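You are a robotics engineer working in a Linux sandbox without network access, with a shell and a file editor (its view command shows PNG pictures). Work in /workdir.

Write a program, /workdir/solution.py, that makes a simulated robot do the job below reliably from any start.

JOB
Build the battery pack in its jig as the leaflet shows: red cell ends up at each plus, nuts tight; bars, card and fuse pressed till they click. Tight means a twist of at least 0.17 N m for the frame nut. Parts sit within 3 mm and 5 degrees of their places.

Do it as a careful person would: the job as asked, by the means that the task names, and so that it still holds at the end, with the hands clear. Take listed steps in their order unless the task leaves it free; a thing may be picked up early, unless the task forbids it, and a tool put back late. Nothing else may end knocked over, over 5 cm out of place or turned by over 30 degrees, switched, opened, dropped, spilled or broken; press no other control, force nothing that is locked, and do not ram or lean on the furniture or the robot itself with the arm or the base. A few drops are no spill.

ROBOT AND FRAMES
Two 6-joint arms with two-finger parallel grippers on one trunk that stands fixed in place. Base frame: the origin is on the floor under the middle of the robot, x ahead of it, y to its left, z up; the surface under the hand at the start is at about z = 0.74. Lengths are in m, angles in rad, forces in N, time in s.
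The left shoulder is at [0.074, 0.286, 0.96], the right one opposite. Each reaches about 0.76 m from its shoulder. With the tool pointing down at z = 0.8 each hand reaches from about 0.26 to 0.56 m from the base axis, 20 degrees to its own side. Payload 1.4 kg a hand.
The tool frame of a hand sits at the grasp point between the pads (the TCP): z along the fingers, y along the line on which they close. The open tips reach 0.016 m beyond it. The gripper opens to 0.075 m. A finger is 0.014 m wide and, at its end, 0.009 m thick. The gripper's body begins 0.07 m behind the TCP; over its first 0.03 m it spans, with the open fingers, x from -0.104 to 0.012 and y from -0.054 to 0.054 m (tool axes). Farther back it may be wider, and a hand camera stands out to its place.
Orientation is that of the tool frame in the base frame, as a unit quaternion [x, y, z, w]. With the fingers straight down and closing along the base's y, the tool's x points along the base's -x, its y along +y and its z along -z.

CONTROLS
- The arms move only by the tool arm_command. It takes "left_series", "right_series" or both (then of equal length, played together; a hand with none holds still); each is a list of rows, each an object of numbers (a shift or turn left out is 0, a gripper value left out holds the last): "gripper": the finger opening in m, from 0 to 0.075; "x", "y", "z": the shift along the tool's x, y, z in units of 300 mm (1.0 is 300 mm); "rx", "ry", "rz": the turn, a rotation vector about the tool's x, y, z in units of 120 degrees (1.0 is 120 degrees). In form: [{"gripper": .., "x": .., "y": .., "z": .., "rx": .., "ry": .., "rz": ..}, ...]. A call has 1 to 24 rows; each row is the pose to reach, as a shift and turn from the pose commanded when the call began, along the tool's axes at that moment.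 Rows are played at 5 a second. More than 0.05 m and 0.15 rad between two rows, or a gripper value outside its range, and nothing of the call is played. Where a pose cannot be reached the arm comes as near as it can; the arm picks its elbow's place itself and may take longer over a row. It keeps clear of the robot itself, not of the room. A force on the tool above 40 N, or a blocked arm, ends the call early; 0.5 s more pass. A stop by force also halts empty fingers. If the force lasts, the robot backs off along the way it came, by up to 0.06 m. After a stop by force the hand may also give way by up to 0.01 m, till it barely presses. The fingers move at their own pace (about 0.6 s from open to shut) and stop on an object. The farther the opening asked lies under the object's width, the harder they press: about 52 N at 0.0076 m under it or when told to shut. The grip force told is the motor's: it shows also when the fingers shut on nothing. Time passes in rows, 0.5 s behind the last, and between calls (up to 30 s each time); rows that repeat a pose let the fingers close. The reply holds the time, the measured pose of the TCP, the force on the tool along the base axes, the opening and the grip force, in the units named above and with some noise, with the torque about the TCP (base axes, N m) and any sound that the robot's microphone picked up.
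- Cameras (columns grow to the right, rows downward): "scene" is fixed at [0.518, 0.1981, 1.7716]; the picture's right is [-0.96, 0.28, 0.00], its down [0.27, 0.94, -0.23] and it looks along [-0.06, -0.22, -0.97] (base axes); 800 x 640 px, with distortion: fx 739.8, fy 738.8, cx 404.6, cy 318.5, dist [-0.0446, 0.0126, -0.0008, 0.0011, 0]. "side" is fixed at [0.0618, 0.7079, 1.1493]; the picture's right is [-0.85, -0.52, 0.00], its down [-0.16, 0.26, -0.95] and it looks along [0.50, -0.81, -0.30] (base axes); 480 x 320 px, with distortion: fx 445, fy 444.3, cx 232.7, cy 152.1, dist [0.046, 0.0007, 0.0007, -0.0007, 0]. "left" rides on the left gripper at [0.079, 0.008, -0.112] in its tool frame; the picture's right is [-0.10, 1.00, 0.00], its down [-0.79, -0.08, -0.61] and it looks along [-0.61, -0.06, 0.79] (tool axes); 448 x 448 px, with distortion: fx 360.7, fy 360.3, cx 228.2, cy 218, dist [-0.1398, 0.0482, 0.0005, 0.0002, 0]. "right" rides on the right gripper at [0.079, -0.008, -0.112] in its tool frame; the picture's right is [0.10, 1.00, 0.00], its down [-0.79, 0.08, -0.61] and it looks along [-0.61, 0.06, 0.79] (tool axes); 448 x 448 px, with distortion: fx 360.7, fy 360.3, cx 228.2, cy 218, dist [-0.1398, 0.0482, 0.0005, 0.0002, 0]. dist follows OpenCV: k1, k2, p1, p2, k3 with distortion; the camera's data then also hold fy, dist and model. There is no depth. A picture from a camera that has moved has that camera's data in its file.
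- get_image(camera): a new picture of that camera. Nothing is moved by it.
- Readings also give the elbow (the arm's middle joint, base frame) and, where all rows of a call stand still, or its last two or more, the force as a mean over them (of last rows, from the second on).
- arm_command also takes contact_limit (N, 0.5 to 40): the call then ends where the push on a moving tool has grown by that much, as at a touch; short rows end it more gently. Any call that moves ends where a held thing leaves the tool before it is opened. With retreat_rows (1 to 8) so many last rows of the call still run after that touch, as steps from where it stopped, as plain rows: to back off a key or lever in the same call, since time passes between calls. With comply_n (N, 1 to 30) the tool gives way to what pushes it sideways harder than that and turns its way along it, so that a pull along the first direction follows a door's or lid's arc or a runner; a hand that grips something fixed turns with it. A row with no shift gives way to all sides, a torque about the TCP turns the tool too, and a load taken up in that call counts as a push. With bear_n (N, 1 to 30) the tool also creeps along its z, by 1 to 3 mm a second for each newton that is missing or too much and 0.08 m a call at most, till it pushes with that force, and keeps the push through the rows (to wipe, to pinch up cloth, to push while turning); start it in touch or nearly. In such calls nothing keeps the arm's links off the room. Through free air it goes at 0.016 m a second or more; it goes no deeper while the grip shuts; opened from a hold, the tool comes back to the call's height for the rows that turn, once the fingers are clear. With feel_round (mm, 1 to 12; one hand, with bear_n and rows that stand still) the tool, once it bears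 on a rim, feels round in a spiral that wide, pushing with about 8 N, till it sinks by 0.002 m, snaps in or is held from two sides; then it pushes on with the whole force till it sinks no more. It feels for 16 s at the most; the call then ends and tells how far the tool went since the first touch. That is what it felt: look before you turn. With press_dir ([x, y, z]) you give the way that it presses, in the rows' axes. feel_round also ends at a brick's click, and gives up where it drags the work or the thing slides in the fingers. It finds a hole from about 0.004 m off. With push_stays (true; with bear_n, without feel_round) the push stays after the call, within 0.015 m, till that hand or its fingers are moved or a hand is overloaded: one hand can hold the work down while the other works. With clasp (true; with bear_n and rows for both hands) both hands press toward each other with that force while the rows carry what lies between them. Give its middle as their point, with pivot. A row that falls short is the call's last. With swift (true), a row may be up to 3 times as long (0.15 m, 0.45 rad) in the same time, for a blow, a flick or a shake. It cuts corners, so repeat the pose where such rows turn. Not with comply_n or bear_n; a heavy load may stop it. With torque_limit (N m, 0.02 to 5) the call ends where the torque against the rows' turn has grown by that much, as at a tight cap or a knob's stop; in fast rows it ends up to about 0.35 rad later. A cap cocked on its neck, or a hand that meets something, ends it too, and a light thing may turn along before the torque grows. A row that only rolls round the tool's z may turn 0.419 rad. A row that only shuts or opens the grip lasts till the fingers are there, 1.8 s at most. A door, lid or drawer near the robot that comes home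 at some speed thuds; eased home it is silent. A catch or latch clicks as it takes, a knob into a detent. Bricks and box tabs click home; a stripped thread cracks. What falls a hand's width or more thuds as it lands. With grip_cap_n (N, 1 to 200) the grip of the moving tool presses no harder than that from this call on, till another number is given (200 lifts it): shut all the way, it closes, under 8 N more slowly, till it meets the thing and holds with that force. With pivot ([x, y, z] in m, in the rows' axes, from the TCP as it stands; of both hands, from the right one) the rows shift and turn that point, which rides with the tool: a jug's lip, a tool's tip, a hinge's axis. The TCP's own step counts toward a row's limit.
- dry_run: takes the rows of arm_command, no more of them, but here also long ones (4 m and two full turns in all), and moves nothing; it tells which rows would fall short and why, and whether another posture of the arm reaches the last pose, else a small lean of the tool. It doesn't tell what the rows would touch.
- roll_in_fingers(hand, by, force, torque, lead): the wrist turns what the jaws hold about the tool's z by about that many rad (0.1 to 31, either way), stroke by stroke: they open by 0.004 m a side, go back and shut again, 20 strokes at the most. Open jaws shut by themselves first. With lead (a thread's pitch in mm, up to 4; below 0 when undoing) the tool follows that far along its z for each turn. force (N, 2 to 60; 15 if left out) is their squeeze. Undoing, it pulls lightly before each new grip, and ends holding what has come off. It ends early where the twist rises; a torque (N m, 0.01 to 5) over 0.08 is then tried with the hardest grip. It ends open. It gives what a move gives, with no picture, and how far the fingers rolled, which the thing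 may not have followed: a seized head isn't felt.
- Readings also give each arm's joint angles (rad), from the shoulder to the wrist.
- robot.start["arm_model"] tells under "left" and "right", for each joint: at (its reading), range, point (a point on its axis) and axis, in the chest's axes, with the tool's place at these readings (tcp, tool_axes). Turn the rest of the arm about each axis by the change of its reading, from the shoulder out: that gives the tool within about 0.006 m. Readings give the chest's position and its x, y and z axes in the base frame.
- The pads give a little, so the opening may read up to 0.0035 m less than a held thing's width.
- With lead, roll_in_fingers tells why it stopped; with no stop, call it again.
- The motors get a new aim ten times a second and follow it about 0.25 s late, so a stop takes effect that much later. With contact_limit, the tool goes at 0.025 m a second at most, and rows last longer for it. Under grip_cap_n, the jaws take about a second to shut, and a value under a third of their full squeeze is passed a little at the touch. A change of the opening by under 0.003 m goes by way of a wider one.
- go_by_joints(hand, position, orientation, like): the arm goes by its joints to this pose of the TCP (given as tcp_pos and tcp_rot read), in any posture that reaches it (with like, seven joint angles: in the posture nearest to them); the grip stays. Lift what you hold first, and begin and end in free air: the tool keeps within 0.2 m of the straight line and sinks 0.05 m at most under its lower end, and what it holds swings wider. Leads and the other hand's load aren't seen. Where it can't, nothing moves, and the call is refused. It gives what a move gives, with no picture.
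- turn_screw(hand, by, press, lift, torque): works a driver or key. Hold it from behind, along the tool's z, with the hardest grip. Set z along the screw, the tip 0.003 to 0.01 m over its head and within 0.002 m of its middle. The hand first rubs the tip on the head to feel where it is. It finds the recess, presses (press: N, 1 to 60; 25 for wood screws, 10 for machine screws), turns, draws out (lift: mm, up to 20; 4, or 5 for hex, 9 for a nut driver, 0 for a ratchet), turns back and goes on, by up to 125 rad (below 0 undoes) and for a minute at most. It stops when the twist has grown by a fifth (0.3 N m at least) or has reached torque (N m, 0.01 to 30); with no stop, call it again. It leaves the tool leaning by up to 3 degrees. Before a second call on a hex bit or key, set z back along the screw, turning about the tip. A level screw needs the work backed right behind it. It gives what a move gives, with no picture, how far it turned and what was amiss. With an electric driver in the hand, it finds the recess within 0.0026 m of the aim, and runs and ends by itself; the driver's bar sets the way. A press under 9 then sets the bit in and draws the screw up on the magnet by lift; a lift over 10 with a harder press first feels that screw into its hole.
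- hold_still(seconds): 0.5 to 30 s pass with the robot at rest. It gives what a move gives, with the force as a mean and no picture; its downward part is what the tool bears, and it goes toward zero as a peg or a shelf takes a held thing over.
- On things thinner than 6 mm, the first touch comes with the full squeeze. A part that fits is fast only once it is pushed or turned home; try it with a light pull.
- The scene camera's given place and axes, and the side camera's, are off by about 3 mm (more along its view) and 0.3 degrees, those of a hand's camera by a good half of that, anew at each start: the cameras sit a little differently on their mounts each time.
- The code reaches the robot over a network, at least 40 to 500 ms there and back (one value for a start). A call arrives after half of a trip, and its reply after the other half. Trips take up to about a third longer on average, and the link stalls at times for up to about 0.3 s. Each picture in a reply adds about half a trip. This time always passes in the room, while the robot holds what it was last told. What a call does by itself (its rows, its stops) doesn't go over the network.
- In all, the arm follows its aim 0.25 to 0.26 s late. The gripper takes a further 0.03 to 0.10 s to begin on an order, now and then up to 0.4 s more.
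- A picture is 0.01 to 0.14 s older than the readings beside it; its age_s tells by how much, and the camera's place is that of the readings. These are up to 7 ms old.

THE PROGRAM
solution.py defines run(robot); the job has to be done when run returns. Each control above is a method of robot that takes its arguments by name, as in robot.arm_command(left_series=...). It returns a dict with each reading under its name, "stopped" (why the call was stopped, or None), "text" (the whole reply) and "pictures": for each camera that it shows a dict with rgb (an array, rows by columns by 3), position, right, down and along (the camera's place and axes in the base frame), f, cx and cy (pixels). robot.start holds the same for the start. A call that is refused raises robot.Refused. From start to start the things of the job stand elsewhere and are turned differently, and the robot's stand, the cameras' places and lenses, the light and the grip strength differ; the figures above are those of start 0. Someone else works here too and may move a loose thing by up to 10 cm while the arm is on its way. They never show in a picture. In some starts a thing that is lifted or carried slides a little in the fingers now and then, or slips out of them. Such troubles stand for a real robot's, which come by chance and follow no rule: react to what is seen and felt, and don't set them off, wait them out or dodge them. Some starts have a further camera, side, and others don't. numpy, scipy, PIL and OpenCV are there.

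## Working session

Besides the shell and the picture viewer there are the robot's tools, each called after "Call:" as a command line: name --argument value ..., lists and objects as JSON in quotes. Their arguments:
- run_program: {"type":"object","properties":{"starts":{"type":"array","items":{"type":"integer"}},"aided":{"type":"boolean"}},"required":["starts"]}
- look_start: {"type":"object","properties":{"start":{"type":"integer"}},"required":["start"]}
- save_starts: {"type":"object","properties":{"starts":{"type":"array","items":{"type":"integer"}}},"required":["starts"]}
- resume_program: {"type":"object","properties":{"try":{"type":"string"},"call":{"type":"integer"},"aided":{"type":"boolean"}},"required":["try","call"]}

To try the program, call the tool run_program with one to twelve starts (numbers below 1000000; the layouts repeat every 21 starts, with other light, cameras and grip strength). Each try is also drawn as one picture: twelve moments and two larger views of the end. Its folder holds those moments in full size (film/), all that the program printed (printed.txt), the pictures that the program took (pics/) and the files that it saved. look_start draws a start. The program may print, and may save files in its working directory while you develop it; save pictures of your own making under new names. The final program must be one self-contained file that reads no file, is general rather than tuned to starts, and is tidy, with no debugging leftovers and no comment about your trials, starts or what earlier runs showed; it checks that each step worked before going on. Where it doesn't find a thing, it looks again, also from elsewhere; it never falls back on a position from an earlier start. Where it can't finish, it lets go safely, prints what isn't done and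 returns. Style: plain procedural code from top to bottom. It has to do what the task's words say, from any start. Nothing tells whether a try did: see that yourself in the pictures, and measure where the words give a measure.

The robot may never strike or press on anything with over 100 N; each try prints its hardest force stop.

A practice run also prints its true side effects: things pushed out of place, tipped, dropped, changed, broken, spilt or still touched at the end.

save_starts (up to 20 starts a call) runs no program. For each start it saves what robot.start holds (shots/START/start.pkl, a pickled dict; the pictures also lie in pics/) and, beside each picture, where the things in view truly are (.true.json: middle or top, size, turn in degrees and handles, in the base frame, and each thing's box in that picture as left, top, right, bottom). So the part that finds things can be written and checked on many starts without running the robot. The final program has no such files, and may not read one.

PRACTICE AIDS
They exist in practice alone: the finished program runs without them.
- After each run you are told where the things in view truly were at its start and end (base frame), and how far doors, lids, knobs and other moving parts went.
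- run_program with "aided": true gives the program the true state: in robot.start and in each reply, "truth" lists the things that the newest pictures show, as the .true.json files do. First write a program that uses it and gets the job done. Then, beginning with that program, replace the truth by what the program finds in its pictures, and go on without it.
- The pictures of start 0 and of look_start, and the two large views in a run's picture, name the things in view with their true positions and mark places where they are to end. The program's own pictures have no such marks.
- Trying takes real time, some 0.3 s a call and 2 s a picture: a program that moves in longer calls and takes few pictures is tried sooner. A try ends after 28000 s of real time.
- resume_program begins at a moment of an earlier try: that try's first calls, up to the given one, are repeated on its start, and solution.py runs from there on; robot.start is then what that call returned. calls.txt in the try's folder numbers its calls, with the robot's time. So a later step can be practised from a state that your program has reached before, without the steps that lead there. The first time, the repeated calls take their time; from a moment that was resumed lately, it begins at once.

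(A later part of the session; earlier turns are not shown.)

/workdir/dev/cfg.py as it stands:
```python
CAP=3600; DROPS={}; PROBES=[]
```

```bash
cd /workdir && cp -r src src_034 && python build.py dev/hooks.py dev/cfg.py dev/run1.py && (python -m pyflakes solution.py || python -m py_compile solution.py) 2>&1 | head -20; cat src/a_geom.py src/col.py src/b_parts.py src/c_filter.py
```

```text
2425 lines
python3.13: No module named pyflakes
"""Builds the battery pack in its jig, step by step as the leaflet shows.

Every part has a small edge-and-colour model. One Kalman filter holds the poses of the parts
together with the errors of the arms and cameras, and each picture updates it. A planner picks
the hand and the grasp for each part, by way of the table where one grasp will not do.
Lengths are in mm and angles in rad, unless a name says otherwise.
"""
from functools import cache
from itertools import product
from types import SimpleNamespace as Record

import cv2
import numpy as np
from scipy.optimize import linprog
from scipy.spatial.transform import Rotation

cv2.setNumThreads(1)
DEG = np.pi / 180
world = Record()


class Trouble(Exception):
    """A step did not work out."""


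# ---------------------------------------------------------------- poses

def pose(at=(0, 0, 0), turn=(0, 0, 0)):
    matrix = np.eye(4)
    matrix[:3, :3] = cv2.Rodrigues(np.array(turn, float))[0]
    matrix[:3, 3] = at
    return matrix


def pose_of_axes(axes, at):
    u, _, vt = np.linalg.svd(np.transpose(axes))
    matrix = pose(at)
    matrix[:3, :3] = u @ vt
    return matrix


def moved(matrix, step):
    return matrix @ pose(step[:3], step[3:])


def offset(a, b):
    """The shift and turn that lead from pose a to pose b, in a's axes."""
    step = np.linalg.inv(a) @ b
    return np.r_[step[:3, 3], Rotation.from_matrix(step[:3, :3]).as_rotvec()]


def apply(matrix, points):
    return np.asarray(points) @ matrix[:3, :3].T + matrix[:3, 3]


def adjoint(matrix):
    """Turns a small motion given in this frame into one given in the outer frame."""
    turn = matrix[:3, :3]
    return np.block([[turn, np.cross(matrix[:3, 3], turn.T).T], [np.zeros((3, 3)), turn]])


def raised(matrix, height):
    return pose((0, 0, height)) @ matrix


def pointing_down(at, yaw=0.0, pitch=0.0):
    return pose(at, (0, 0, yaw)) @ pose(turn=(0, np.pi - pitch, 0))


def length(vectors):
    return np.linalg.norm(vectors, axis=-1)


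def lattice(*axes):
    return np.stack(np.meshgrid(*axes, indexing="ij"), -1).reshape(-1, len(axes))


def evenly(low, high, step):
    count = max(1, round((high - low) / step))
    return low + (np.arange(count) + 0.5) * (high - low) / count


# For each colour: the line of tints that it takes on in shade, sheen and reflections, the
# width of that line, and how well it fits a spot that the light has washed out.
COLOURS = {"wood": ([(0.12, 0.2), (0.4, 0.52)], 0.08, 0.3),
           "grey": ([(0, -0.03), (0, -0.15)], 0.07, 0.3),
           "green": ([(-1.05, -0.03), (-0.37, 0.07), (-0.05, 0.3)], 0.11, 0),
           "red": ([(0.37, 0.17), (1.35, 0.62)], 0.13, 0),
           "yellow": ([(0.08, 0.4), (0.35, 0.95)], 0.11, 0.5),
           "blue": ([(-0.15, -0.4), (-0.36, -1)], 0.14, 0),
           "orange": ([(0.14, 0.18), (0.75, 0.85)], 0.1, 0.6),
           "brass": ([(0.12, 0.45), (0.32, 0.68)], 0.1, 0.5),
           "silver": ([(-0.06, 0.02), (0.02, -0.1), (0.07, -0.27), (0.08, 0.08)], 0.07, 1)}
TABLE_RGB = np.float32([108, 125, 118])

# ---------------------------------------------------------------- the parts
# A part is made of boxes and upright rods; x is its depth, y its length, z = 0 its underside.
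# Very thin ones are prints and hole rims.

def box(x, y, z, colour=None):
    low, high = np.array([np.sort(s) if np.ndim(s) else (-s, s) for s in (x, y, z)], float).T
    return Record(low=low, high=high, colour=colour, round=False)


def rod(x, y, radius, z, colour=None):
    solid = box((x - radius, x + radius), (y - radius, y + radius), z, colour)
    solid.round = True
    return solid


def skin(level):
    return level - 0.1, level + 0.1


def screws(x, y, level):
    return [rod(a * x, b * y, 2.6, skin(level + 0.6)) for a in BOTH for b in BOTH]


def bar(pegs, colour):
    half = 11.2 * pegs - 2.55
    return [box(7.9, half, (5.85, 16.4), colour), box(7.9, half, (3.85, 5.85)),
            *[rod(0, y, 3.3, (0, 3.85)) for y in evenly(-11.2 * pegs, 11.2 * pegs, 22.4)]]


def cell(band, *top):
    return [rod(0, 0, 9, (0, 64.8), "green"), rod(0, 0, 9.05, band, "red"), *top]


BOTH = (-1, 1)
ROW = 13
POCKETS = [78.4 - 22.4 * i for i in range(8)]
POSTS = (108, -108)
RACK_HOLES = [(a * 27.8, y) for a in BOTH for y in (-75, -25, 25, 75)]
STRIPES = (((47, 88), "red"), (43, "yellow"), ((-88, -47), "blue"))
SOLIDS = {
    "jig": [box(44.7, 144.6, (0, 11), "wood"), *screws(39.5, 139.3, 11)]
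    + [box(37.8, (b * 123.7, b * 131.5), (11, 18), "wood") for b in BOTH]
    + [box((a * 29.4, a * 37.8), (b * 85.5, b * 123.7), (11, 18), "wood") for a in BOTH for b in BOTH],
    "cell rack": [box(50, 100.1, (0, 21.7), "wood"), *screws(44, 94, 21.7)]
    + [rod(x, y, 10.3, skin(21.7)) for x, y in RACK_HOLES],
    "card rack": [box(50, 40, (0, 16.9), "wood"), *screws(44, 34, 16.9), box((-26.9, -23.1), 31.8, skin(16.9))]
    + [box((27.5, 31.1), (b * 3.3, b * 12.8), skin(16.9)) for b in BOTH],
    "holder": [box(28.1, 122, (0, 17.7), "grey"), box((-21, -17.3), (-65.6, -4.3), skin(17.7))]
    + [box((-20.8, -17.6), (y - 4, y + 4), skin(17.7)) for y in (42.1, 58.1)]
    + [rod(ROW, y, 9.5, skin(17.7)) for y in POCKETS]
    + [rod(ROW, y, 6.45, (17.7, 61), "grey") for y in POSTS]
    + [rod(ROW, y, 2.9, (61, 88)) for y in POSTS],
    "frame": [box(15.15, 121.9, (0, 12.3), "grey")]
    + [rod(0, y, 4.8, skin(12.3)) for y in POCKETS] + [rod(0, y, 3.8, skin(12.3)) for y in POSTS]
    + [box((a * 10.85, a * 15.25), y, skin(12.3), colour) for a in BOTH for y, colour in STRIPES]
    + [box(skin(a * 15.15), y, (0, 12.3), colour) for a in BOTH for y, colour in STRIPES],
    "plus cell": cell((58.1, 63.1), rod(0, 0, 8, skin(64.8), "red"), rod(0, 0, 3.5, skin(64.9))),
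    "minus cell": cell((1.7, 6.7), rod(0, 0, 7.55, skin(64.8), "silver")),
    "nut": [rod(0, 0, 11.75, (5.9, 15.7), "brass"), rod(0, 0, 6.8, (0, 5.9)), rod(0, 0, 3.8, skin(15.7))],
    "blue bar": bar(2, "blue"),
    "yellow bar": bar(4, "yellow"),
    "red bar": bar(2, "red"),
    "card": [box(1, 30, (0, 39.8), "green"), box((1, 3.5), 27.5, (18.3, 38.9))]
    + [box(skin(-1), (y - 1.4, y + 1.4), (0, 9.25)) for y in 4.2 * np.arange(-6, 7) - 0.2]
    + [box((-3, -1), (y - 4, y + 4), (20.7, 30.8)) for y in (-20.1, -8, 8, 20.1)],
    "fuse": [box(4.35, 14.2, (11.2, 30.6), "orange")]
    + [box(0.5, (b * 4.7, b * 11.5), (0, 11.2), "silver") for b in BOTH],
}


def is_round(kind):
    return kind.endswith(("cell", "nut"))


def is_print(solid):
    return min(solid.high - solid.low) < 0.5


def outline_of(solid):
    """The corners of a solid's cross-section."""
    middle, half = (solid.high + solid.low)[:2] / 2, (solid.high - solid.low)[:2] / 2
    if not solid.round:
        return middle + half * np.array([(-1, -1), (1, -1), (1, 1), (-1, 1)])
    angles = np.arange(24) * np.pi / 12
    return middle + 1.005 * half * np.c_[np.cos(angles), np.sin(angles)]


def is_inside(solid, points, margin):
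    away = np.abs(points - (solid.high + solid.low) / 2) / ((solid.high - solid.low) / 2 + margin)
    return (away.max(1) < 1) & ((length(away[:, :2]) < 1) | (not solid.round))


def edges_of(solid, step):
    """Rows of point, direction times length, the two face normals, and 1 if it is only a contour."""
    rows, up = [], np.array([0, 0, 1.0])
    size = solid.high - solid.low
    ring = np.c_[outline_of(solid), np.zeros(24 if solid.round else 4)]
    sides = np.roll(ring, -1, 0) - ring
    normals = np.cross(sides, up) / length(sides)[:, None]

    def line(start, along, face, other, contour=0):
        parts = evenly(0, 1, step / length(along))
        rows.extend(np.r_[start + part * along, along / len(parts), face, other, contour] for part in parts)

    for i, (corner, side) in enumerate(zip(ring, sides)):
        if length(side) > 1 or solid.round:
            line(corner + solid.high[2] * up, side, up, normals[i])
            if size[2] > 1:
                line(corner + solid.low[2] * up, side, -up, normals[i])
        if size[2] > 1:
            line(corner + solid.low[2] * up, size[2] * up, normals[i - 1], normals[i], solid.round)
    return np.array(rows)


def faces_of(solid, step):
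    """Rows of point and normal, spread over the surface."""
    rows = []
    for axis in (2,) if solid.round else (0, 1, 2):
        for sign, level in ((-1, solid.low[axis]), (1, solid.high[axis])):
            spans = [[level] if k == axis else evenly(solid.low[k], solid.high[k], step) for k in range(3)]
            rows += [np.r_[point, sign * np.eye(3)[axis]] for point in lattice(*spans)]
    if solid.round and not is_print(solid):
        ring = outline_of(solid)[::2]
        normals = (ring - ring.mean(0)) / length(ring - ring.mean(0))[:, None]
        rows += [np.r_[point, z, normal, 0] for point, normal in zip(0.99 * ring + 0.01 * ring.mean(0), normals)
                 for z in evenly(solid.low[2], solid.high[2], step)]
    rows = np.array(rows)
    return rows[is_inside(solid, rows[:, :3], 0.01)]


@cache
def shape_of(kind):
    solids = SOLIDS[kind]
    corners = [np.array([(*xy, z) for xy in outline_of(s) for z in (s.low[2], s.high[2])]) for s in solids]
    low, high = np.vstack(corners).min(0), np.vstack(corners).max(0)
    step = 2 if length(high - low) < 100 else 3.5
    edges, probes, colours = [], [], []
    for solid in solids:
        lines, faces = edges_of(solid, step), faces_of(solid, step)
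        for other in solids:
            if other is not solid:
                margin = 1.5 * (is_print(other) and not is_print(solid))
                faces = faces[~is_inside(other, faces[:, :3] + 0.05 * faces[:, 3:], margin)]
                covered = is_inside(other, lines[:, :3] + 0.3 * (lines[:, 6:9] - lines[:, 9:12]), 0) & (lines[:, 12] == 0)
                lines[covered, 6:9] = lines[covered, 9:12]
        edges.append(lines)
        if solid.colour:
            probes.append(faces)
            colours += [list(COLOURS).index(solid.colour)] * len(faces)
    return Record(edges=np.vstack(edges), probes=np.vstack(probes), colours=np.array(colours),
                  solids=[s for s in solids if not is_print(s)],
                  corners=[c for c, s in zip(corners, solids) if not is_print(s)],
                  middle=(low + high) / 2, radius=length(high - low) / 2)


# ---------------------------------------------------------------- the arms

# A finger as it looks: cross-sections in the tool frame, with the far edge x, the thickness and z, and its outline.
FINGER = [(-4.6, 2.5, 15.3), (-17.8, 5.2, 0.7), (-29, 7.4, -12.3), (-55, 18.7, -39.5), (-94, 25, -55), (-94, 28, -63)]
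FINGER_OUTLINE = np.array([(-41.1, 1.7, -25.2), (-17.8, 0.1, 0.7), (-4.6, 0.1, 15.2), (5.3, 0.2, 15.4),
                           (6.5, 2.4, 14.8), (6.1, 3.7, 9.5), (6.3, 7.4, -12.3), (6.5, 18.7, -39.5)])
# A finger as it touches things: a stack of blocks, each from which x to which, how thick, and from which z to which.
TIP = 16
FINGER_BLOCKS = [((-7, 7), 9, (5, TIP)), ((-31, 7), 9, (-11, 5)), ((-49, 12), 17.5, (-32.5, -11)),
                 ((-78, 12), 22, (-46.5, -32.5)), ((-104, 12), 28, (-70, -46.5))]
# The hand's body, motor, boom and camera, each as eight corners.
BODY = [lattice((-102, 10), (-54, 54), (-100, -68)), lattice((-84, -10), (-33, 33), (-205, -100)),
        lattice((-10, 79), (-14, 14), (-129, -115)), apply(pose((79, 0, -112), (0, -0.66, 0)), lattice((-12, 12), (-21, 21), (-23, 0)))]


def hand_blocks(gap):
    """The pieces of a hand as it looks, each as eight corners in the tool frame."""
    blocks = []
    for side in BOTH:
        cuts = [lattice((x, 6.4), side * (gap / 2 + np.array([0, thick])), [z]) for x, thick, z in FINGER]
        blocks += [np.vstack(pair) for pair in zip(cuts, cuts[1:])]
    return blocks + [lattice((-98, 8), (-54, 54), (-100, -63))] + BODY[1:]


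def link_moves(arm, joints):
    """How each link is moved from its place in the arm's model, for one or many sets of joint angles."""
    links = [np.eye(4)]
    for axis, point, angles in zip(arm.axes, arm.points, np.moveaxis(joints - arm.at, -1, 0)[..., None, None]):
        twist = np.vstack([np.c_[np.cross(np.eye(3), axis), np.cross(point, axis)], np.zeros(4)])
        links.append(links[-1] @ (np.eye(4) + np.sin(angles) * twist + (1 - np.cos(angles)) * (twist @ twist)))
    return links


def tool_at(arm, joints):
    return link_moves(arm, joints)[-1] @ arm.tool


def motions_at(arm, joints):
    """The motion that each joint gives the tool, column by column."""
    return np.transpose([adjoint(link) @ np.r_[np.cross(point, axis), axis]
                         for link, axis, point in zip(link_moves(arm, joints), arm.axes, arm.points)])


def bends(arm, tools):
    """The angles between the links that bring the tool to each of these poses."""
    shoulder, upper, fore, neck = arm.links
    x, y, height = np.moveaxis(tools[..., :3, :3] @ arm.wrist + tools[..., :3, 3] - arm.foot, -1, 0)
    swing = np.arctan2(y, x)
    cos, sin = np.cos(swing)[..., None], np.sin(swing)[..., None]
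    outward = cos * tools[..., 0, :3] + sin * tools[..., 1, :3]
    sideways = cos * tools[..., 1, :3] - sin * tools[..., 0, :3]
    lean = np.arctan2(outward[..., 2], -tools[..., 2, 2])
    hinge = np.cos(lean)[..., None] * outward + np.sin(lean)[..., None] * tools[..., 2, :3]
    out, up = np.hypot(x, y) - shoulder - neck * np.sin(lean), height + neck * np.cos(lean)
    elbow = np.arccos(np.clip((out ** 2 + up ** 2 - upper ** 2 - fore ** 2) / (2 * upper * fore), -1, 1))
    lift = np.arctan2(out, up) - np.arctan2(fore * np.sin(elbow), upper + fore * np.cos(elbow))
    return np.stack([swing, lift, elbow, np.pi - lean - lift - elbow, np.arcsin(np.clip(sideways[..., 2], -1, 1)),
                     np.arctan2(hinge[..., 1], -hinge[..., 0])], -1)


def joints_for(arm, tools):
    return arm.at + arm.signs * (bends(arm, tools) - arm.bends)


def read_pose(reply, name):
    return pose(1000 * np.array(reply[name + "_tcp_pos"]), Rotation.from_quat(reply[name + "_tcp_rot"]).as_rotvec())


def camera_pose(picture):
    return pose_of_axes([picture["right"], picture["down"], picture["along"]], 1000 * np.array(picture["position"]))


def add_arm(name, side, start):
    model = start["arm_model"][name]
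    used = [i for i, axis in enumerate(model["axis"]) if any(axis)]
    chest = pose_of_axes(start["chest axes"], 1000 * np.array(start["chest position"]))
    axes = np.array(model["axis"])[used] @ chest[:3, :3].T
    points = apply(chest, 1000 * np.array(model["point"])[used])
    tool = chest @ pose_of_axes(model["tool_axes"], 1000 * np.array(model["tcp"]))
    wrist = points[5] + axes[5] * ((points[4] - points[5]) @ axes[5])
    arm = Record(name=name, kind="arm", side=side, axes=axes / length(axes)[:, None], points=points, tool=tool,
                 at=np.array(model["at"])[used], limits=np.array(model["range"])[used].T,
                 foot=np.r_[points[0, :2], points[1, 2]], wrist=apply(np.linalg.inv(tool), wrist),
                 links=(length((points[1] - points[0])[:2]), *length(np.diff([*points[1:4], wrist], axis=0))),
                 read=read_pose(start, name), gap=1000 * start[name + "_finger_gap"], slot=new_slot(18), held=None,
                 failures=[])
    arm.bends = bends(arm, tool)
    arm.signs = np.sign(np.diag(bends(arm, tool_at(arm, arm.at + 0.01 * np.eye(6))) - arm.bends))
    usual = pointing_down((400, side * 100, 820))
    arm.usual = joints_for(arm, usual)
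    world.spread[arm.slot, arm.slot] = np.diag(np.repeat([0.045, 0.012, PLAY], 6) ** 2)
    arm.base = add_node(None, pose(arm.foot), [25] * 3 + [0.02] * 3)
    arm.mount = np.linalg.inv(arm.read) @ camera_pose(start["pictures"][name])
    arm.camera = add_node(arm, arm.mount, [2] * 3 + [0.004] * 3, balance=None)
    slope = (np.linalg.inv(adjoint(usual)) @ locate_hand(arm, usual)[1])[:3]
    correct(slope, np.zeros(3), 8.0 ** 2 * np.eye(3), 1e3 * np.eye(3))
    return arm


# ---------------------------------------------------------------- the filter
# A node is a pose on a parent: the table, a hand or another part. An arm has an offset, a gain
# and some play at each joint, which tell where its hand truly is when it is read somewhere.

STATES = 192
PLAY = 0.003


def new_slot(size):
    world.used += size
    return slice(world.used - size, world.used)


def add_node(parent, local, doubt, kind="node", **fields):
    node = Record(slot=new_slot(6), kind=kind, **fields)
    world.nodes.append(node)
    settle(node, parent, local, doubt)
    return node


def settle(node, parent, local, doubt, about=None):
    """Puts a node on a parent anew, forgetting what was known of it."""
    node.parent, node.local = parent, local
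    world.spread[node.slot] = world.spread[:, node.slot] = 0
    loosen(node, doubt, about)


def loosen(node, doubt, about=None):
    """Adds doubt along and round the parent's axes, about a point that is given in them."""
    if about is None:
        about = apply(node.local, node.shape.middle if hasattr(node, "shape") else np.zeros(3))
    root = adjoint(np.linalg.inv(node.local) @ pose(about)) * doubt
    root[5] *= not is_round(node.kind)
    world.spread[node.slot, node.slot] += root @ root.T


def locate_hand(arm, read):
    joints = joints_for(arm, read)
    zero, gain, play = world.state[arm.slot].reshape(3, 6)
    truly = joints + zero + gain * (joints - arm.usual) + play
    base, slope = locate(arm.base)
    base, motions = base @ pose(-arm.foot), motions_at(arm, truly)
    slope[:, arm.slot] = adjoint(base) @ np.hstack([motions, motions * (joints - arm.usual), motions])
    return base @ tool_at(arm, truly), slope


def locate(node):
    """A node's pose in the base frame, and how it moves with the filter's states."""
    if node is None:
        return np.eye(4), np.zeros((6, STATES))
    if node.kind == "arm":
        return locate_hand(node, node.read)
    place, slope = locate(node.parent)
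    place = place @ node.local
    slope[:, node.slot] += adjoint(place)
    return place, slope


def where(node):
    return locate(node)[0]


def joints_to_reach(arm, targets):
    """The joint angles that the arm reads when its hand is truly at each of these poses."""
    zero, gain, play = world.state[arm.slot].reshape(3, 6)
    joints = joints_for(arm, pose(arm.foot) @ np.linalg.inv(arm.base.local) @ targets)
    return (joints - zero - play + gain * arm.usual) / (1 + gain)


def reading_for(arm, target):
    return tool_at(arm, joints_to_reach(arm, target))


def unsettle(arm, keep=0.3, size=1.7 * PLAY):
    """Forgets how the play in the joints lies, all but a share; a change of the load calls for this."""
    play = slice(arm.slot.stop - 6, arm.slot.stop)
    world.state[play] *= keep
    world.spread[play] *= keep
    world.spread[:, play] *= keep
    world.spread[play, play] += (1 - keep ** 2) * size ** 2 * np.eye(6)


def note_pose(arm, read):
    """Takes a new reading. The play in the joints is the less known the farther they have moved."""
    keep = np.exp(-np.abs(joints_for(arm, read) - joints_for(arm, arm.read)).max() / 0.25)
    unsettle(arm, keep, PLAY)
    arm.read = read


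def correct(slope, found, floor, weight):
    """Takes in a best fit that was found with the prior slope . spread . slope' + floor and this information."""
    link = world.spread @ slope.T
    prior = slope @ link + floor
    world.state += link @ np.linalg.solve(prior, found)
    world.spread -= link @ np.linalg.solve(np.eye(len(found)) + weight @ prior, weight) @ link.T
    world.spread = (world.spread + world.spread.T) / 2
    for node in world.nodes:
        node.local = moved(node.local, world.state[node.slot])
        world.state[node.slot] = 0
```

```bash
cd /workdir && cat src/h_seats.py src/j_skills.py
```

```text
# ---------------------------------------------------------------- the leaflet

def seat(kind, base, at, depth, rest, clicks=False):
    """Where a part goes on another one, how far it sinks into it on the way, and by how much at the
    most it stands out when it has found its way in."""
    return Record(kind=kind, base=base, local=pose(at), depth=depth, rest=rest, clicks=clicks, part=None, tries=0, done=False)


def leaflet_steps():
    cells = [seat(kind, "holder", (ROW, POCKETS[i], 4.5), 13.2, 4)
             for kind, pockets in (("plus cell", (0, 1, 4, 5)), ("minus cell", (2, 3, 6, 7))) for i in pockets]
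    return [seat("holder", "jig", (0, 0, 11.2), 6.8, 4.7), *cells,
            seat("frame", "holder", (ROW, 0, 61.6), 26.4, 3.5),
            *[seat("nut", "holder", (ROW, y, 74.1), 13.9, 10) for y in POSTS],
            *[seat(kind, "holder", (ROW, y, 70.7), 3.9, 3, True)
              for kind, y in (("blue bar", -67.2), ("yellow bar", 0), ("red bar", 67.2))],
            seat("card", "holder", (-18.7, -35.1, 4), 13.7, 10, True),
            seat("fuse", "holder", (-18.7, 50.1, 6.5), 11.2, 9, True)]


def spot_on(base, local, depth=0, rest=0, lean=0):
    """A place for a part. One that is held leaning there is let go a little short of it."""
    held = local @ pose((0, 0, 3), (0, lean, 0)) @ pose((0, 0, -3))
    return Record(base=base, local=local, depth=depth, rest=rest + 6 * abs(lean), lean=lean, held=held, short=4 * bool(lean))


def pose_of(spot):
    return where(spot.base) @ spot.local

# ---------------------------------------------------------------- handling a part

JOLTED = np.array([1, 1, 1.5, 0.03, 0.03, 0.02])
# Where to aim, try by try, across and along the holder.
AIMS = np.array([(0, 0), (0, 0), (-1.3, 0), (1.3, 0), (0, 1.2), (0, -1.2)])
# A slanting hand slides ahead as it touches, so a thin part is aimed short of its slot.
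SHORT_AIMS = np.array([(-1.2, 0), (-2.4, 0), (-0.2, 0), (-1.6, 0.8), (-1.6, -0.8), (-3.6, 0), (0.8, 0), (-2.6, -0.8),
                       (-2.6, 0.8), (-4.8, 0)])
# The path on which the holder is slid over the jig's rim.
ZIGZAG = np.c_[6 * np.sin(np.arange(1, 25) * np.pi / 4), np.minimum(7, 10 * np.sin(np.arange(1, 25) * np.pi / 24)), np.zeros(24)]
NUT_GAP = 40
# The squeeze (N) and the twist (N m) with which a nut is run down, and with which it is tightened.
RUNNING, TIGHTENING = (15, 0.11), (46, 0.26)
ROCKING = np.outer([0] * 8 + [3, 6, 6, 3, 0, -3, -6, -6, -3, 0, 0], (1, 0, 0))


def look_at(arm, thing, doubt):
    loosen(thing, doubt)
    return look(arm)


def approach(arm, thing, tool, gap):
    """Brings a hand over a pose on a part, and makes sure that the part is still there."""
    before = where(thing)
    travel(arm, raised(before @ tool, HOVER), gap)
    shot = look_at(arm, thing, NUDGED * (1 if thing.parent is world.table else 0.2))
    if thing.not_at and thing.parent is world.table:
        # A part that went astray may lie in another way than it seemed to from afar.
        search(shot, thing, RESTS[thing.kind], 1.05)
    if thing.found and thing.seen is False:
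        lose(thing)
    shift = offset(before, where(thing))
    if not thing.found or length(shift[:3]) > 10 or length(shift[3:]) > 0.25:
        raise Trouble(f"the {thing.kind} is not where it was")
    servo(arm, raised(where(thing) @ tool, 20), 2.5, 0.03)
    look(arm)


def lift(arm, height=HOVER):
    check_move(arm, go(arm, raised(where(arm), height), 15))


def pull_out(arm, holder):
    """Draws a part gently out of the pack, and lets go of it if the pack would come along. The parts
    that are drawn out have not been heard to click, but a catch that holds has taken all the same."""
    thing, goal, clicks = arm.held, raised(arm.read, 7), world.clicks
    caught = any(seat.part is thing and seat.clicks and length((where(thing) - pose_of(seat.spot))[:3, 3]) < 3 for seat in world.seats)
    for _ in range(5):
        if not play(arm, between(arm.read, goal, 0.7), contact_limit=3)["stopped"] or goal[2, 3] - arm.read[2, 3] < 2.5:
            world.clicks = clicks
            return
    leave_on(arm, holder)
    set_fingers(arm, thing.width + 2 * SLACK)
    world.clicks += caught
    for seat in world.seats:
        seat.presses = 0
    raise Trouble(f"the {thing.kind} holds against a pull")


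def pick(leg):
    arm, thing, wider = leg.arm, leg.thing, np.array([8, 4, 0])
    costs = crowding(np.array([where(thing) @ leg.grip] * 3), leg.opening + wider, room_around(thing))
    gap = leg.opening + 2 * SLACK + wider[np.minimum(costs, 9).argmin()]
    approach(arm, thing, leg.grip, gap)
    servo(arm, where(thing) @ leg.grip, 0.8)
    miss = offset(where(thing) @ leg.grip, where(arm)) * (1, 0, 1, 0, 1, 0)
    set_fingers(arm, 0)
    if abs(arm.gap + 1.5 - leg.width) > 3.5 or arm.gap < 1:
        set_fingers(arm, gap)
        lose(thing)
        raise Trouble(f"the fingers missed the {thing.kind}")
    base = thing.parent
    aside, roll = (0.15, 0.01 + leg.roll / 2) if leg.width > 7 else (1, 0.06)
    lean = 0.012 if base is world.table and not thing.not_at else 0.025
    doubt = np.array([0.5, aside, 0.5, roll, lean, 0.01]) + leg.skew * np.array([6, 0, 4, 0.1, 0.05, 0.1])
    settle(thing, arm, np.linalg.inv(moved(leg.hold, miss)), doubt, PADS)
    arm.held, thing.width, thing.not_at = thing, leg.width, []
    if base.kind == "holder":
        pull_out(arm, base)
    lift(arm)


def hand_over(arm, spot, height, aim=(0, 0)):
    """The pose of a hand that holds its part so high over a spot."""
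    return pose((*where(spot.base)[:2, :2] @ aim, height)) @ where(spot.base) @ spot.held @ np.linalg.inv(arm.held.local)


def line_up(arm, spot, aim, rim):
    """Brings the held part to just over the rim of its spot, going by the hand's camera."""
    thing = arm.held
    if spot.base.kind == "holder":
        loosen(spot.base, IN_PLAY)
    look(arm)
    if not np.isfinite(strain(arm, hand_over(arm, spot, spot.short), 0.4)) or not thing.seen:
        raise Trouble(f"the {thing.kind} has shifted too far in the fingers")
    servo(arm, hand_over(arm, spot, rim + 5, aim), 1.5)
    look(arm)
    servo(arm, hand_over(arm, spot, rim + 2.5, aim), 0.6, 0.008, 5)


def standing_out(thing, spot):
    """How high the part's highest-riding end stands above its place."""
    corners = np.vstack(thing.shape.corners) * (not is_round(thing.kind))
    return (apply(where(thing), corners) - apply(pose_of(spot), corners))[:, 2].max()


def is_in(thing, spot, height):
    return standing_out(thing, spot) < height and length(where(thing)[:2, 3] - pose_of(spot)[:2, 3]) < 4.5


def is_beside(arm, spot):
    """Tells if a thin part is held beside its slot. Along its line of sight the camera cannot tell well."""
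    place, slot = where(arm.held), pose_of(spot)
    ray = (place - where(arm.camera))[:3, 3]
    return arm.held.kind in THIN_PARTS and abs((place - slot)[:3, 3] @ slot[:3, 0]) > 1.9 + 3 * abs(ray @ slot[:3, 0]) / length(ray)


def feel_way(arm, spot):
    """Slides the held part about on the rim of its spot, with a light push, till it drops in."""
    if arm.held.kind != "holder":
        bear_down(arm, 8, feel_round=4)
        return
    lengthwise = np.sign(offset(where(arm.held), pose_of(spot))[1])
    for sign in lengthwise, -lengthwise, lengthwise, -lengthwise:
        if standing_out(arm.held, spot) > 3.2:
            back = offset(where(arm.held), pose_of(spot))[:3] * (1, 1, 0)
            shifts = sign * ZIGZAG + np.minimum(np.linspace(0, 4, 24), 1)[:, None] * back
            bear_down(arm, 4, shifts @ pose_of(spot)[:3, :3].T)


def sink_in(arm, spot):
    """Lowers the held part into a spot, and aims anew where it stays on the rim. A cell, or a thin part
    that is held by its edges, would tip in the fingers if it felt for its way."""
    thing, clicks, rim = arm.held, world.clicks, spot.depth + bool(spot.short)
    is_cell, by_edges = thing.kind.endswith("cell"), thing.kind in THIN_PARTS and thing.width > THIN
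    # A cell's foot can be seen only while it is above its neighbours, and a long part may have tipped.
    high = thing.kind.endswith(("cell", "holder", "frame")) and np.isfinite(strain(arm, hand_over(arm, spot, 70)))
    entry = 70 if high else spot.depth + 20
    travel(arm, hand_over(arm, spot, entry))
    for aim in SHORT_AIMS if thing.kind in THIN_PARTS else AIMS:
        line_up(arm, spot, aim, rim)
        lower(arm, standing_out(thing, spot) + (2 if thing.kind == "holder" else 0.5) - spot.short)
        if standing_out(thing, spot) > spot.rest and not is_cell and not by_edges:
            feel_way(arm, spot)
        look(arm)
        if is_in(thing, spot, spot.rest) and not is_beside(arm, spot) or world.clicks > clicks:
            return
        if thing.kind.endswith("bar") and standing_out(thing, spot) > spot.depth + 1.5:
            raise Trouble(f"the {thing.kind} has tipped in the fingers")
        rim = np.clip(standing_out(thing, spot) - 1, rim, spot.depth + 4)
        lift(arm, (entry if is_cell else rim + 10) - standing_out(thing, spot))
    raise Trouble(f"the {thing.kind} does not go into its place")


def leave_on(arm, base):
    thing, arm.held = arm.held, None
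    settle(thing, base, np.linalg.inv(where(base)) @ where(thing), JOLTED)


def note_seated(thing, spot):
    settle(thing, spot.base, spot.local, JOLTED * (1, 1, 1, 1, 2, 1))


def let_go(arm, spot, clicked=False):
    """Leaves the held part in a spot. A thin one may then drop into its slot, or stay as it was held."""
    thing = arm.held
    ease_off(arm)
    leave_on(arm, spot.base)
    if spot.base is world.table:
        settle(thing, spot.base, spot.local, NUDGED)
    elif clicked or spot.base.kind == "card rack":
        note_seated(thing, spot)
    set_fingers(arm, thing.width + 2 * SLACK)
    unsettle(arm)
    lift(arm, 25)
    shot = look(arm)
    if thing.kind in THIN_PARTS and spot.base.kind == "holder" and not clicked:
        search(shot, thing, [], 0.8)


def put_down(arm, spot):
    if spot.depth:
        sink_in(arm, spot)
    else:
        travel(arm, hand_over(arm, spot, 20))
        look(arm)
        servo(arm, hand_over(arm, spot, 11), 2.5)
        lower(arm, 13)
    let_go(arm, spot)


def stroke(arm, nut, angles, squeeze, twist):
    """Grips a nut, turns it clockwise through these angles and lets go. Tells what stopped the turn."""
    axis, start = pose(where(nut)[:3, 3]), where(arm)
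    path = [axis @ pose((0, 0, -0.3 * angle), (0, 0, -angle)) @ np.linalg.inv(axis) @ start for angle in angles]
    reply = play(arm, [arm.read] + [reading_for(arm, tool) for tool in path], 0, grip_cap_n=squeeze, torque_limit=twist)
    play(arm, [arm.read], NUT_GAP, grip_cap_n=200)
    unsettle(arm)
    return reply["stopped"] or ""


def swing(arm, nut, spot, yaws, end):
    """Turns an open hand round a nut to one of these yaws, and looks at it."""
    tools = round_nut(nut, yaws)
    now = (tools[:, :3, 0] @ where(arm)[:3, 0]).argmax()
    steps = np.linspace(now, end, abs(end - now) // 2 + 2).round().astype(int)
    check_move(arm, play(arm, [reading_for(arm, tools[k]) for k in steps[1:]], swift=True))
    loosen(spot.base, 3 * IN_PLAY)
    height = np.clip(nut.local[2, 3] - spot.local[2, 3], 0, spot.rest)
    settle(nut, spot.base, raised(spot.local, height), [0.3, 0.3, 0.8, 0.005, 0.005, 0])
    look(arm)


def tighten(nut, spot):
    """Runs down a nut that sits on its post with a light grip, and then tightens it slowly with a firm one."""
    arm, yaws = plan_strokes(nut)
    entry = strain(arm, raised(round_nut(nut, yaws), HOVER)).argmin()
    approach(arm, nut, np.linalg.inv(where(nut)) @ round_nut(nut, yaws)[entry], NUT_GAP)
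    servo(arm, round_nut(nut, yaws)[entry], 1.5)
    for end in len(yaws) - 1, len(yaws) // 2, 0:
        swing(arm, nut, spot, yaws, end)
    down = tight = False
    for _ in range(450 // len(yaws)):
        if tight or nut.misses:
            break
        servo(arm, round_nut(nut, yaws)[0], 1.2, 0.02, 2)
        stop = stroke(arm, nut, 0.02 * np.arange(1, 24), *TIGHTENING) if down else stroke(arm, nut, yaws[0] - yaws[1:], *RUNNING)
        swing(arm, nut, spot, yaws, 0)
        tight = down and ("torque" in stop or "twist" in stop) and is_in(nut, spot, 3)
        down = bool(stop) or not down and is_in(nut, spot, 0)
    swing(arm, nut, spot, yaws, entry)
    lift(arm)
    return tight


def thumb(thing, spot):
    """Presses on a part with the shut fingers, and rocks it across the holder. A thin one that leans is first drawn upright."""
    arm, tool = plan_press(thing, spot)
    approach(arm, thing, tool, 0)
    servo(arm, raised(where(thing) @ tool, 3), 0.7)
    clicks, upright = world.clicks, (top_of(thing, pose_of(spot)) - top_of(thing, where(thing))) * (1, 1, 0)
    lower(arm, 8)
    if thing.kind in THIN_PARTS and 2.5 < length(upright) < 10:
        bear_down(arm, 4, np.linspace(0, 1, 10)[:, None] * upright)
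    if world.clicks == clicks:
        bear_down(arm, 25, ROCKING @ where(spot.base)[:3, :3].T)
    if world.clicks > clicks:
        note_seated(thing, spot)
    lift(arm, 25)
    shot = look_at(arm, thing, JOLTED * (world.clicks <= clicks))
    if thing.kind in THIN_PARTS and world.clicks <= clicks:
        search(shot, thing, [], 0.8)
    if thing.seen:
        thing.not_at = []


def install(arm, seat, spot):
    """Puts the held part in its seat."""
    seat.part, seat.spot, seat.presses, clicks = arm.held, spot, 0, world.clicks
    sink_in(arm, spot)
    if seat.clicks and world.clicks == clicks and not spot.short:
        bear_down(arm, 20, feel_round=3)
    let_go(arm, spot, world.clicks > clicks)


def has_clicked(seat):
    return seat.clicks and world.clicks > sum(other.clicks for other in world.seats if other.done)


def is_waiting(seat):
    """Tells if a part sits in its seat, and has only to be made fast. A nut is never taken off again."""
    thing = seat.part
    return bool(thing) and (has_clicked(seat) or thing.found and is_in(thing, seat.spot, seat.rest)
                            and (seat.presses < 4 or thing.kind == "nut"))


def fasten(seat):
    """Screws or presses home the part that sits in a seat. If a click is still missing, a part
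    that went in before it may have come loose, so those are pressed again too."""
    thing = seat.part
    seat.presses += 1

    def is_home():
        doubtful = thing.seen is False or thing.not_at and thing.kind != "nut"
        return has_clicked(seat) if seat.clicks else not doubtful and is_in(thing, seat.spot, 2.5)

    if thing.kind != "nut" and not is_home():
        thumb(thing, seat.spot)
    for other in world.seats if seat.presses == 3 and is_in(thing, seat.spot, 1.5) else []:
        if other.done and other.clicks and not is_home():
            thumb(other.part, other.spot)
    if thing.kind == "nut" and not tighten(thing, seat.spot) or not is_home():
        raise Trouble(f"the {thing.kind} is not fast in its place")
    settle(thing, seat.spot.base, seat.spot.local, [1, 1, 0.3, 0.005, 0.005, 0.005])
    seat.done = thing.found = True


def drag(thing):
    """Slides a part that no grasp can take to where there is more room and reach."""
    way = plan_drag(thing)
    if way is None:
        lose(thing)
        raise Trouble(f"the {thing.kind} cannot be reached")
    arm = way.arm
    approach(arm, thing, way.tool, 0)
    servo(arm, raised(where(thing) @ way.tool, 3 * way.pressed), 1.2)
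    start = where(arm)
    if way.pressed:
        lower(arm, 8)
        # A slanting hand gives way ahead as it presses.
        goal = pose(way.shift - 36 * start[:3, 2] * (1, 1, 0)) @ where(arm)
        bear_down(arm, 6, np.linspace(0, 1, 24)[:, None] * (reading_for(arm, goal) - arm.read)[:3, 3])
    else:
        go(arm, pose(way.shift) @ start, 5, contact_limit=12)
        go(arm, pose(-5 * way.shift / length(way.shift)) @ where(arm))
    went = (where(arm) - start)[:3, 3] * (1, 1, 0)
    settle(thing, world.table, np.linalg.inv(where(world.table)) @ pose(went) @ where(thing), 2 * NUDGED)
    lift(arm, 25)
    shot = look(arm)
    if where(thing)[2, 2] < 0.85 or not thing.seen:
        thing.seen = None
        search_all(shot, [thing], None, [1.05])
    thing.found, thing.hunts = bool(thing.seen), 0


def note_trouble(trouble):
    print(trouble)
    for arm in world.arms:
        arm.failures.append(where(arm))


def clear_hands():
    """After a trouble: sets down what a hand still holds, and takes the hands up."""
    for arm in world.arms:
        for _ in range(2):
            if arm.held and has_hold(arm):
                try:
                    lift(arm, 25)
                    put_down(arm, spare_spot(arm))
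                except world.faults as trouble:
                    note_trouble(trouble)
        if arm.held:
            thing = arm.held
            if has_hold(arm):
                go(arm, raised(where(arm), table_level() - where(arm)[2, 3]), 3, contact_limit=5)
            leave_on(arm, world.table)
            lose(thing)
            set_fingers(arm, thing.width + 2 * SLACK)
        if where(arm)[2, 3] < table_level() + 130:
            go(arm, raised(where(arm), HOVER), 15)


def lies_on_pack(thing):
    x, y, _ = apply(np.linalg.inv(where(first("jig"))) @ where(thing), thing.shape.middle)
    return is_loose(thing) and thing.parent is world.table and abs(x) < 45 and abs(y) < 145


def advance(seat):
    """Takes the next step toward filling a seat."""
    if is_waiting(seat):
        fasten(seat)
        return
    survey()
    things = [thing for thing in known() if thing.kind == seat.kind and is_loose(thing)]
    if is_waiting(seat):
        return
    if not things:
        raise Trouble(f"no {seat.kind} is to be seen")
    awkward = next(filter(lies_on_pack, known()), things[0])
    leg = choose_leg(things, seat) or plan_fetch(awkward)
    if leg is None:
        drag(awkward)
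        return
    pick(leg)
    if leg.spot is None:
        look(leg.arm)
        put_down(leg.arm, spare_spot(leg.arm))
    elif leg.spot.base.kind == seat.base:
        install(leg.arm, seat, leg.spot)
    else:
        put_down(leg.arm, leg.spot)


def attempt(step, *arguments):
    """Runs a step, and frees the hands if it goes wrong."""
    try:
        step(*arguments)
    except world.faults as trouble:
        note_trouble(trouble)
        clear_hands()


def fill_seats():
    """Fills the seats in their order, as far as that works."""
    while not all(seat.done for seat in world.seats):
        seat = next(seat for seat in world.seats if not seat.done)
        if seat.tries == 18:
            return
        seat.tries += 1
        attempt(advance, seat)


def run(robot):
    try:
        set_up(robot)
        attempt(get_bearings)
        fill_seats()
        for arm in 2 * world.arms:
            attempt(park, arm)
    except world.faults as trouble:
        print(trouble)
    left = [seat.kind for seat in world.seats if not seat.done]
    print("Not done: " + ", ".join(left) if left else "The battery pack is built.")
```

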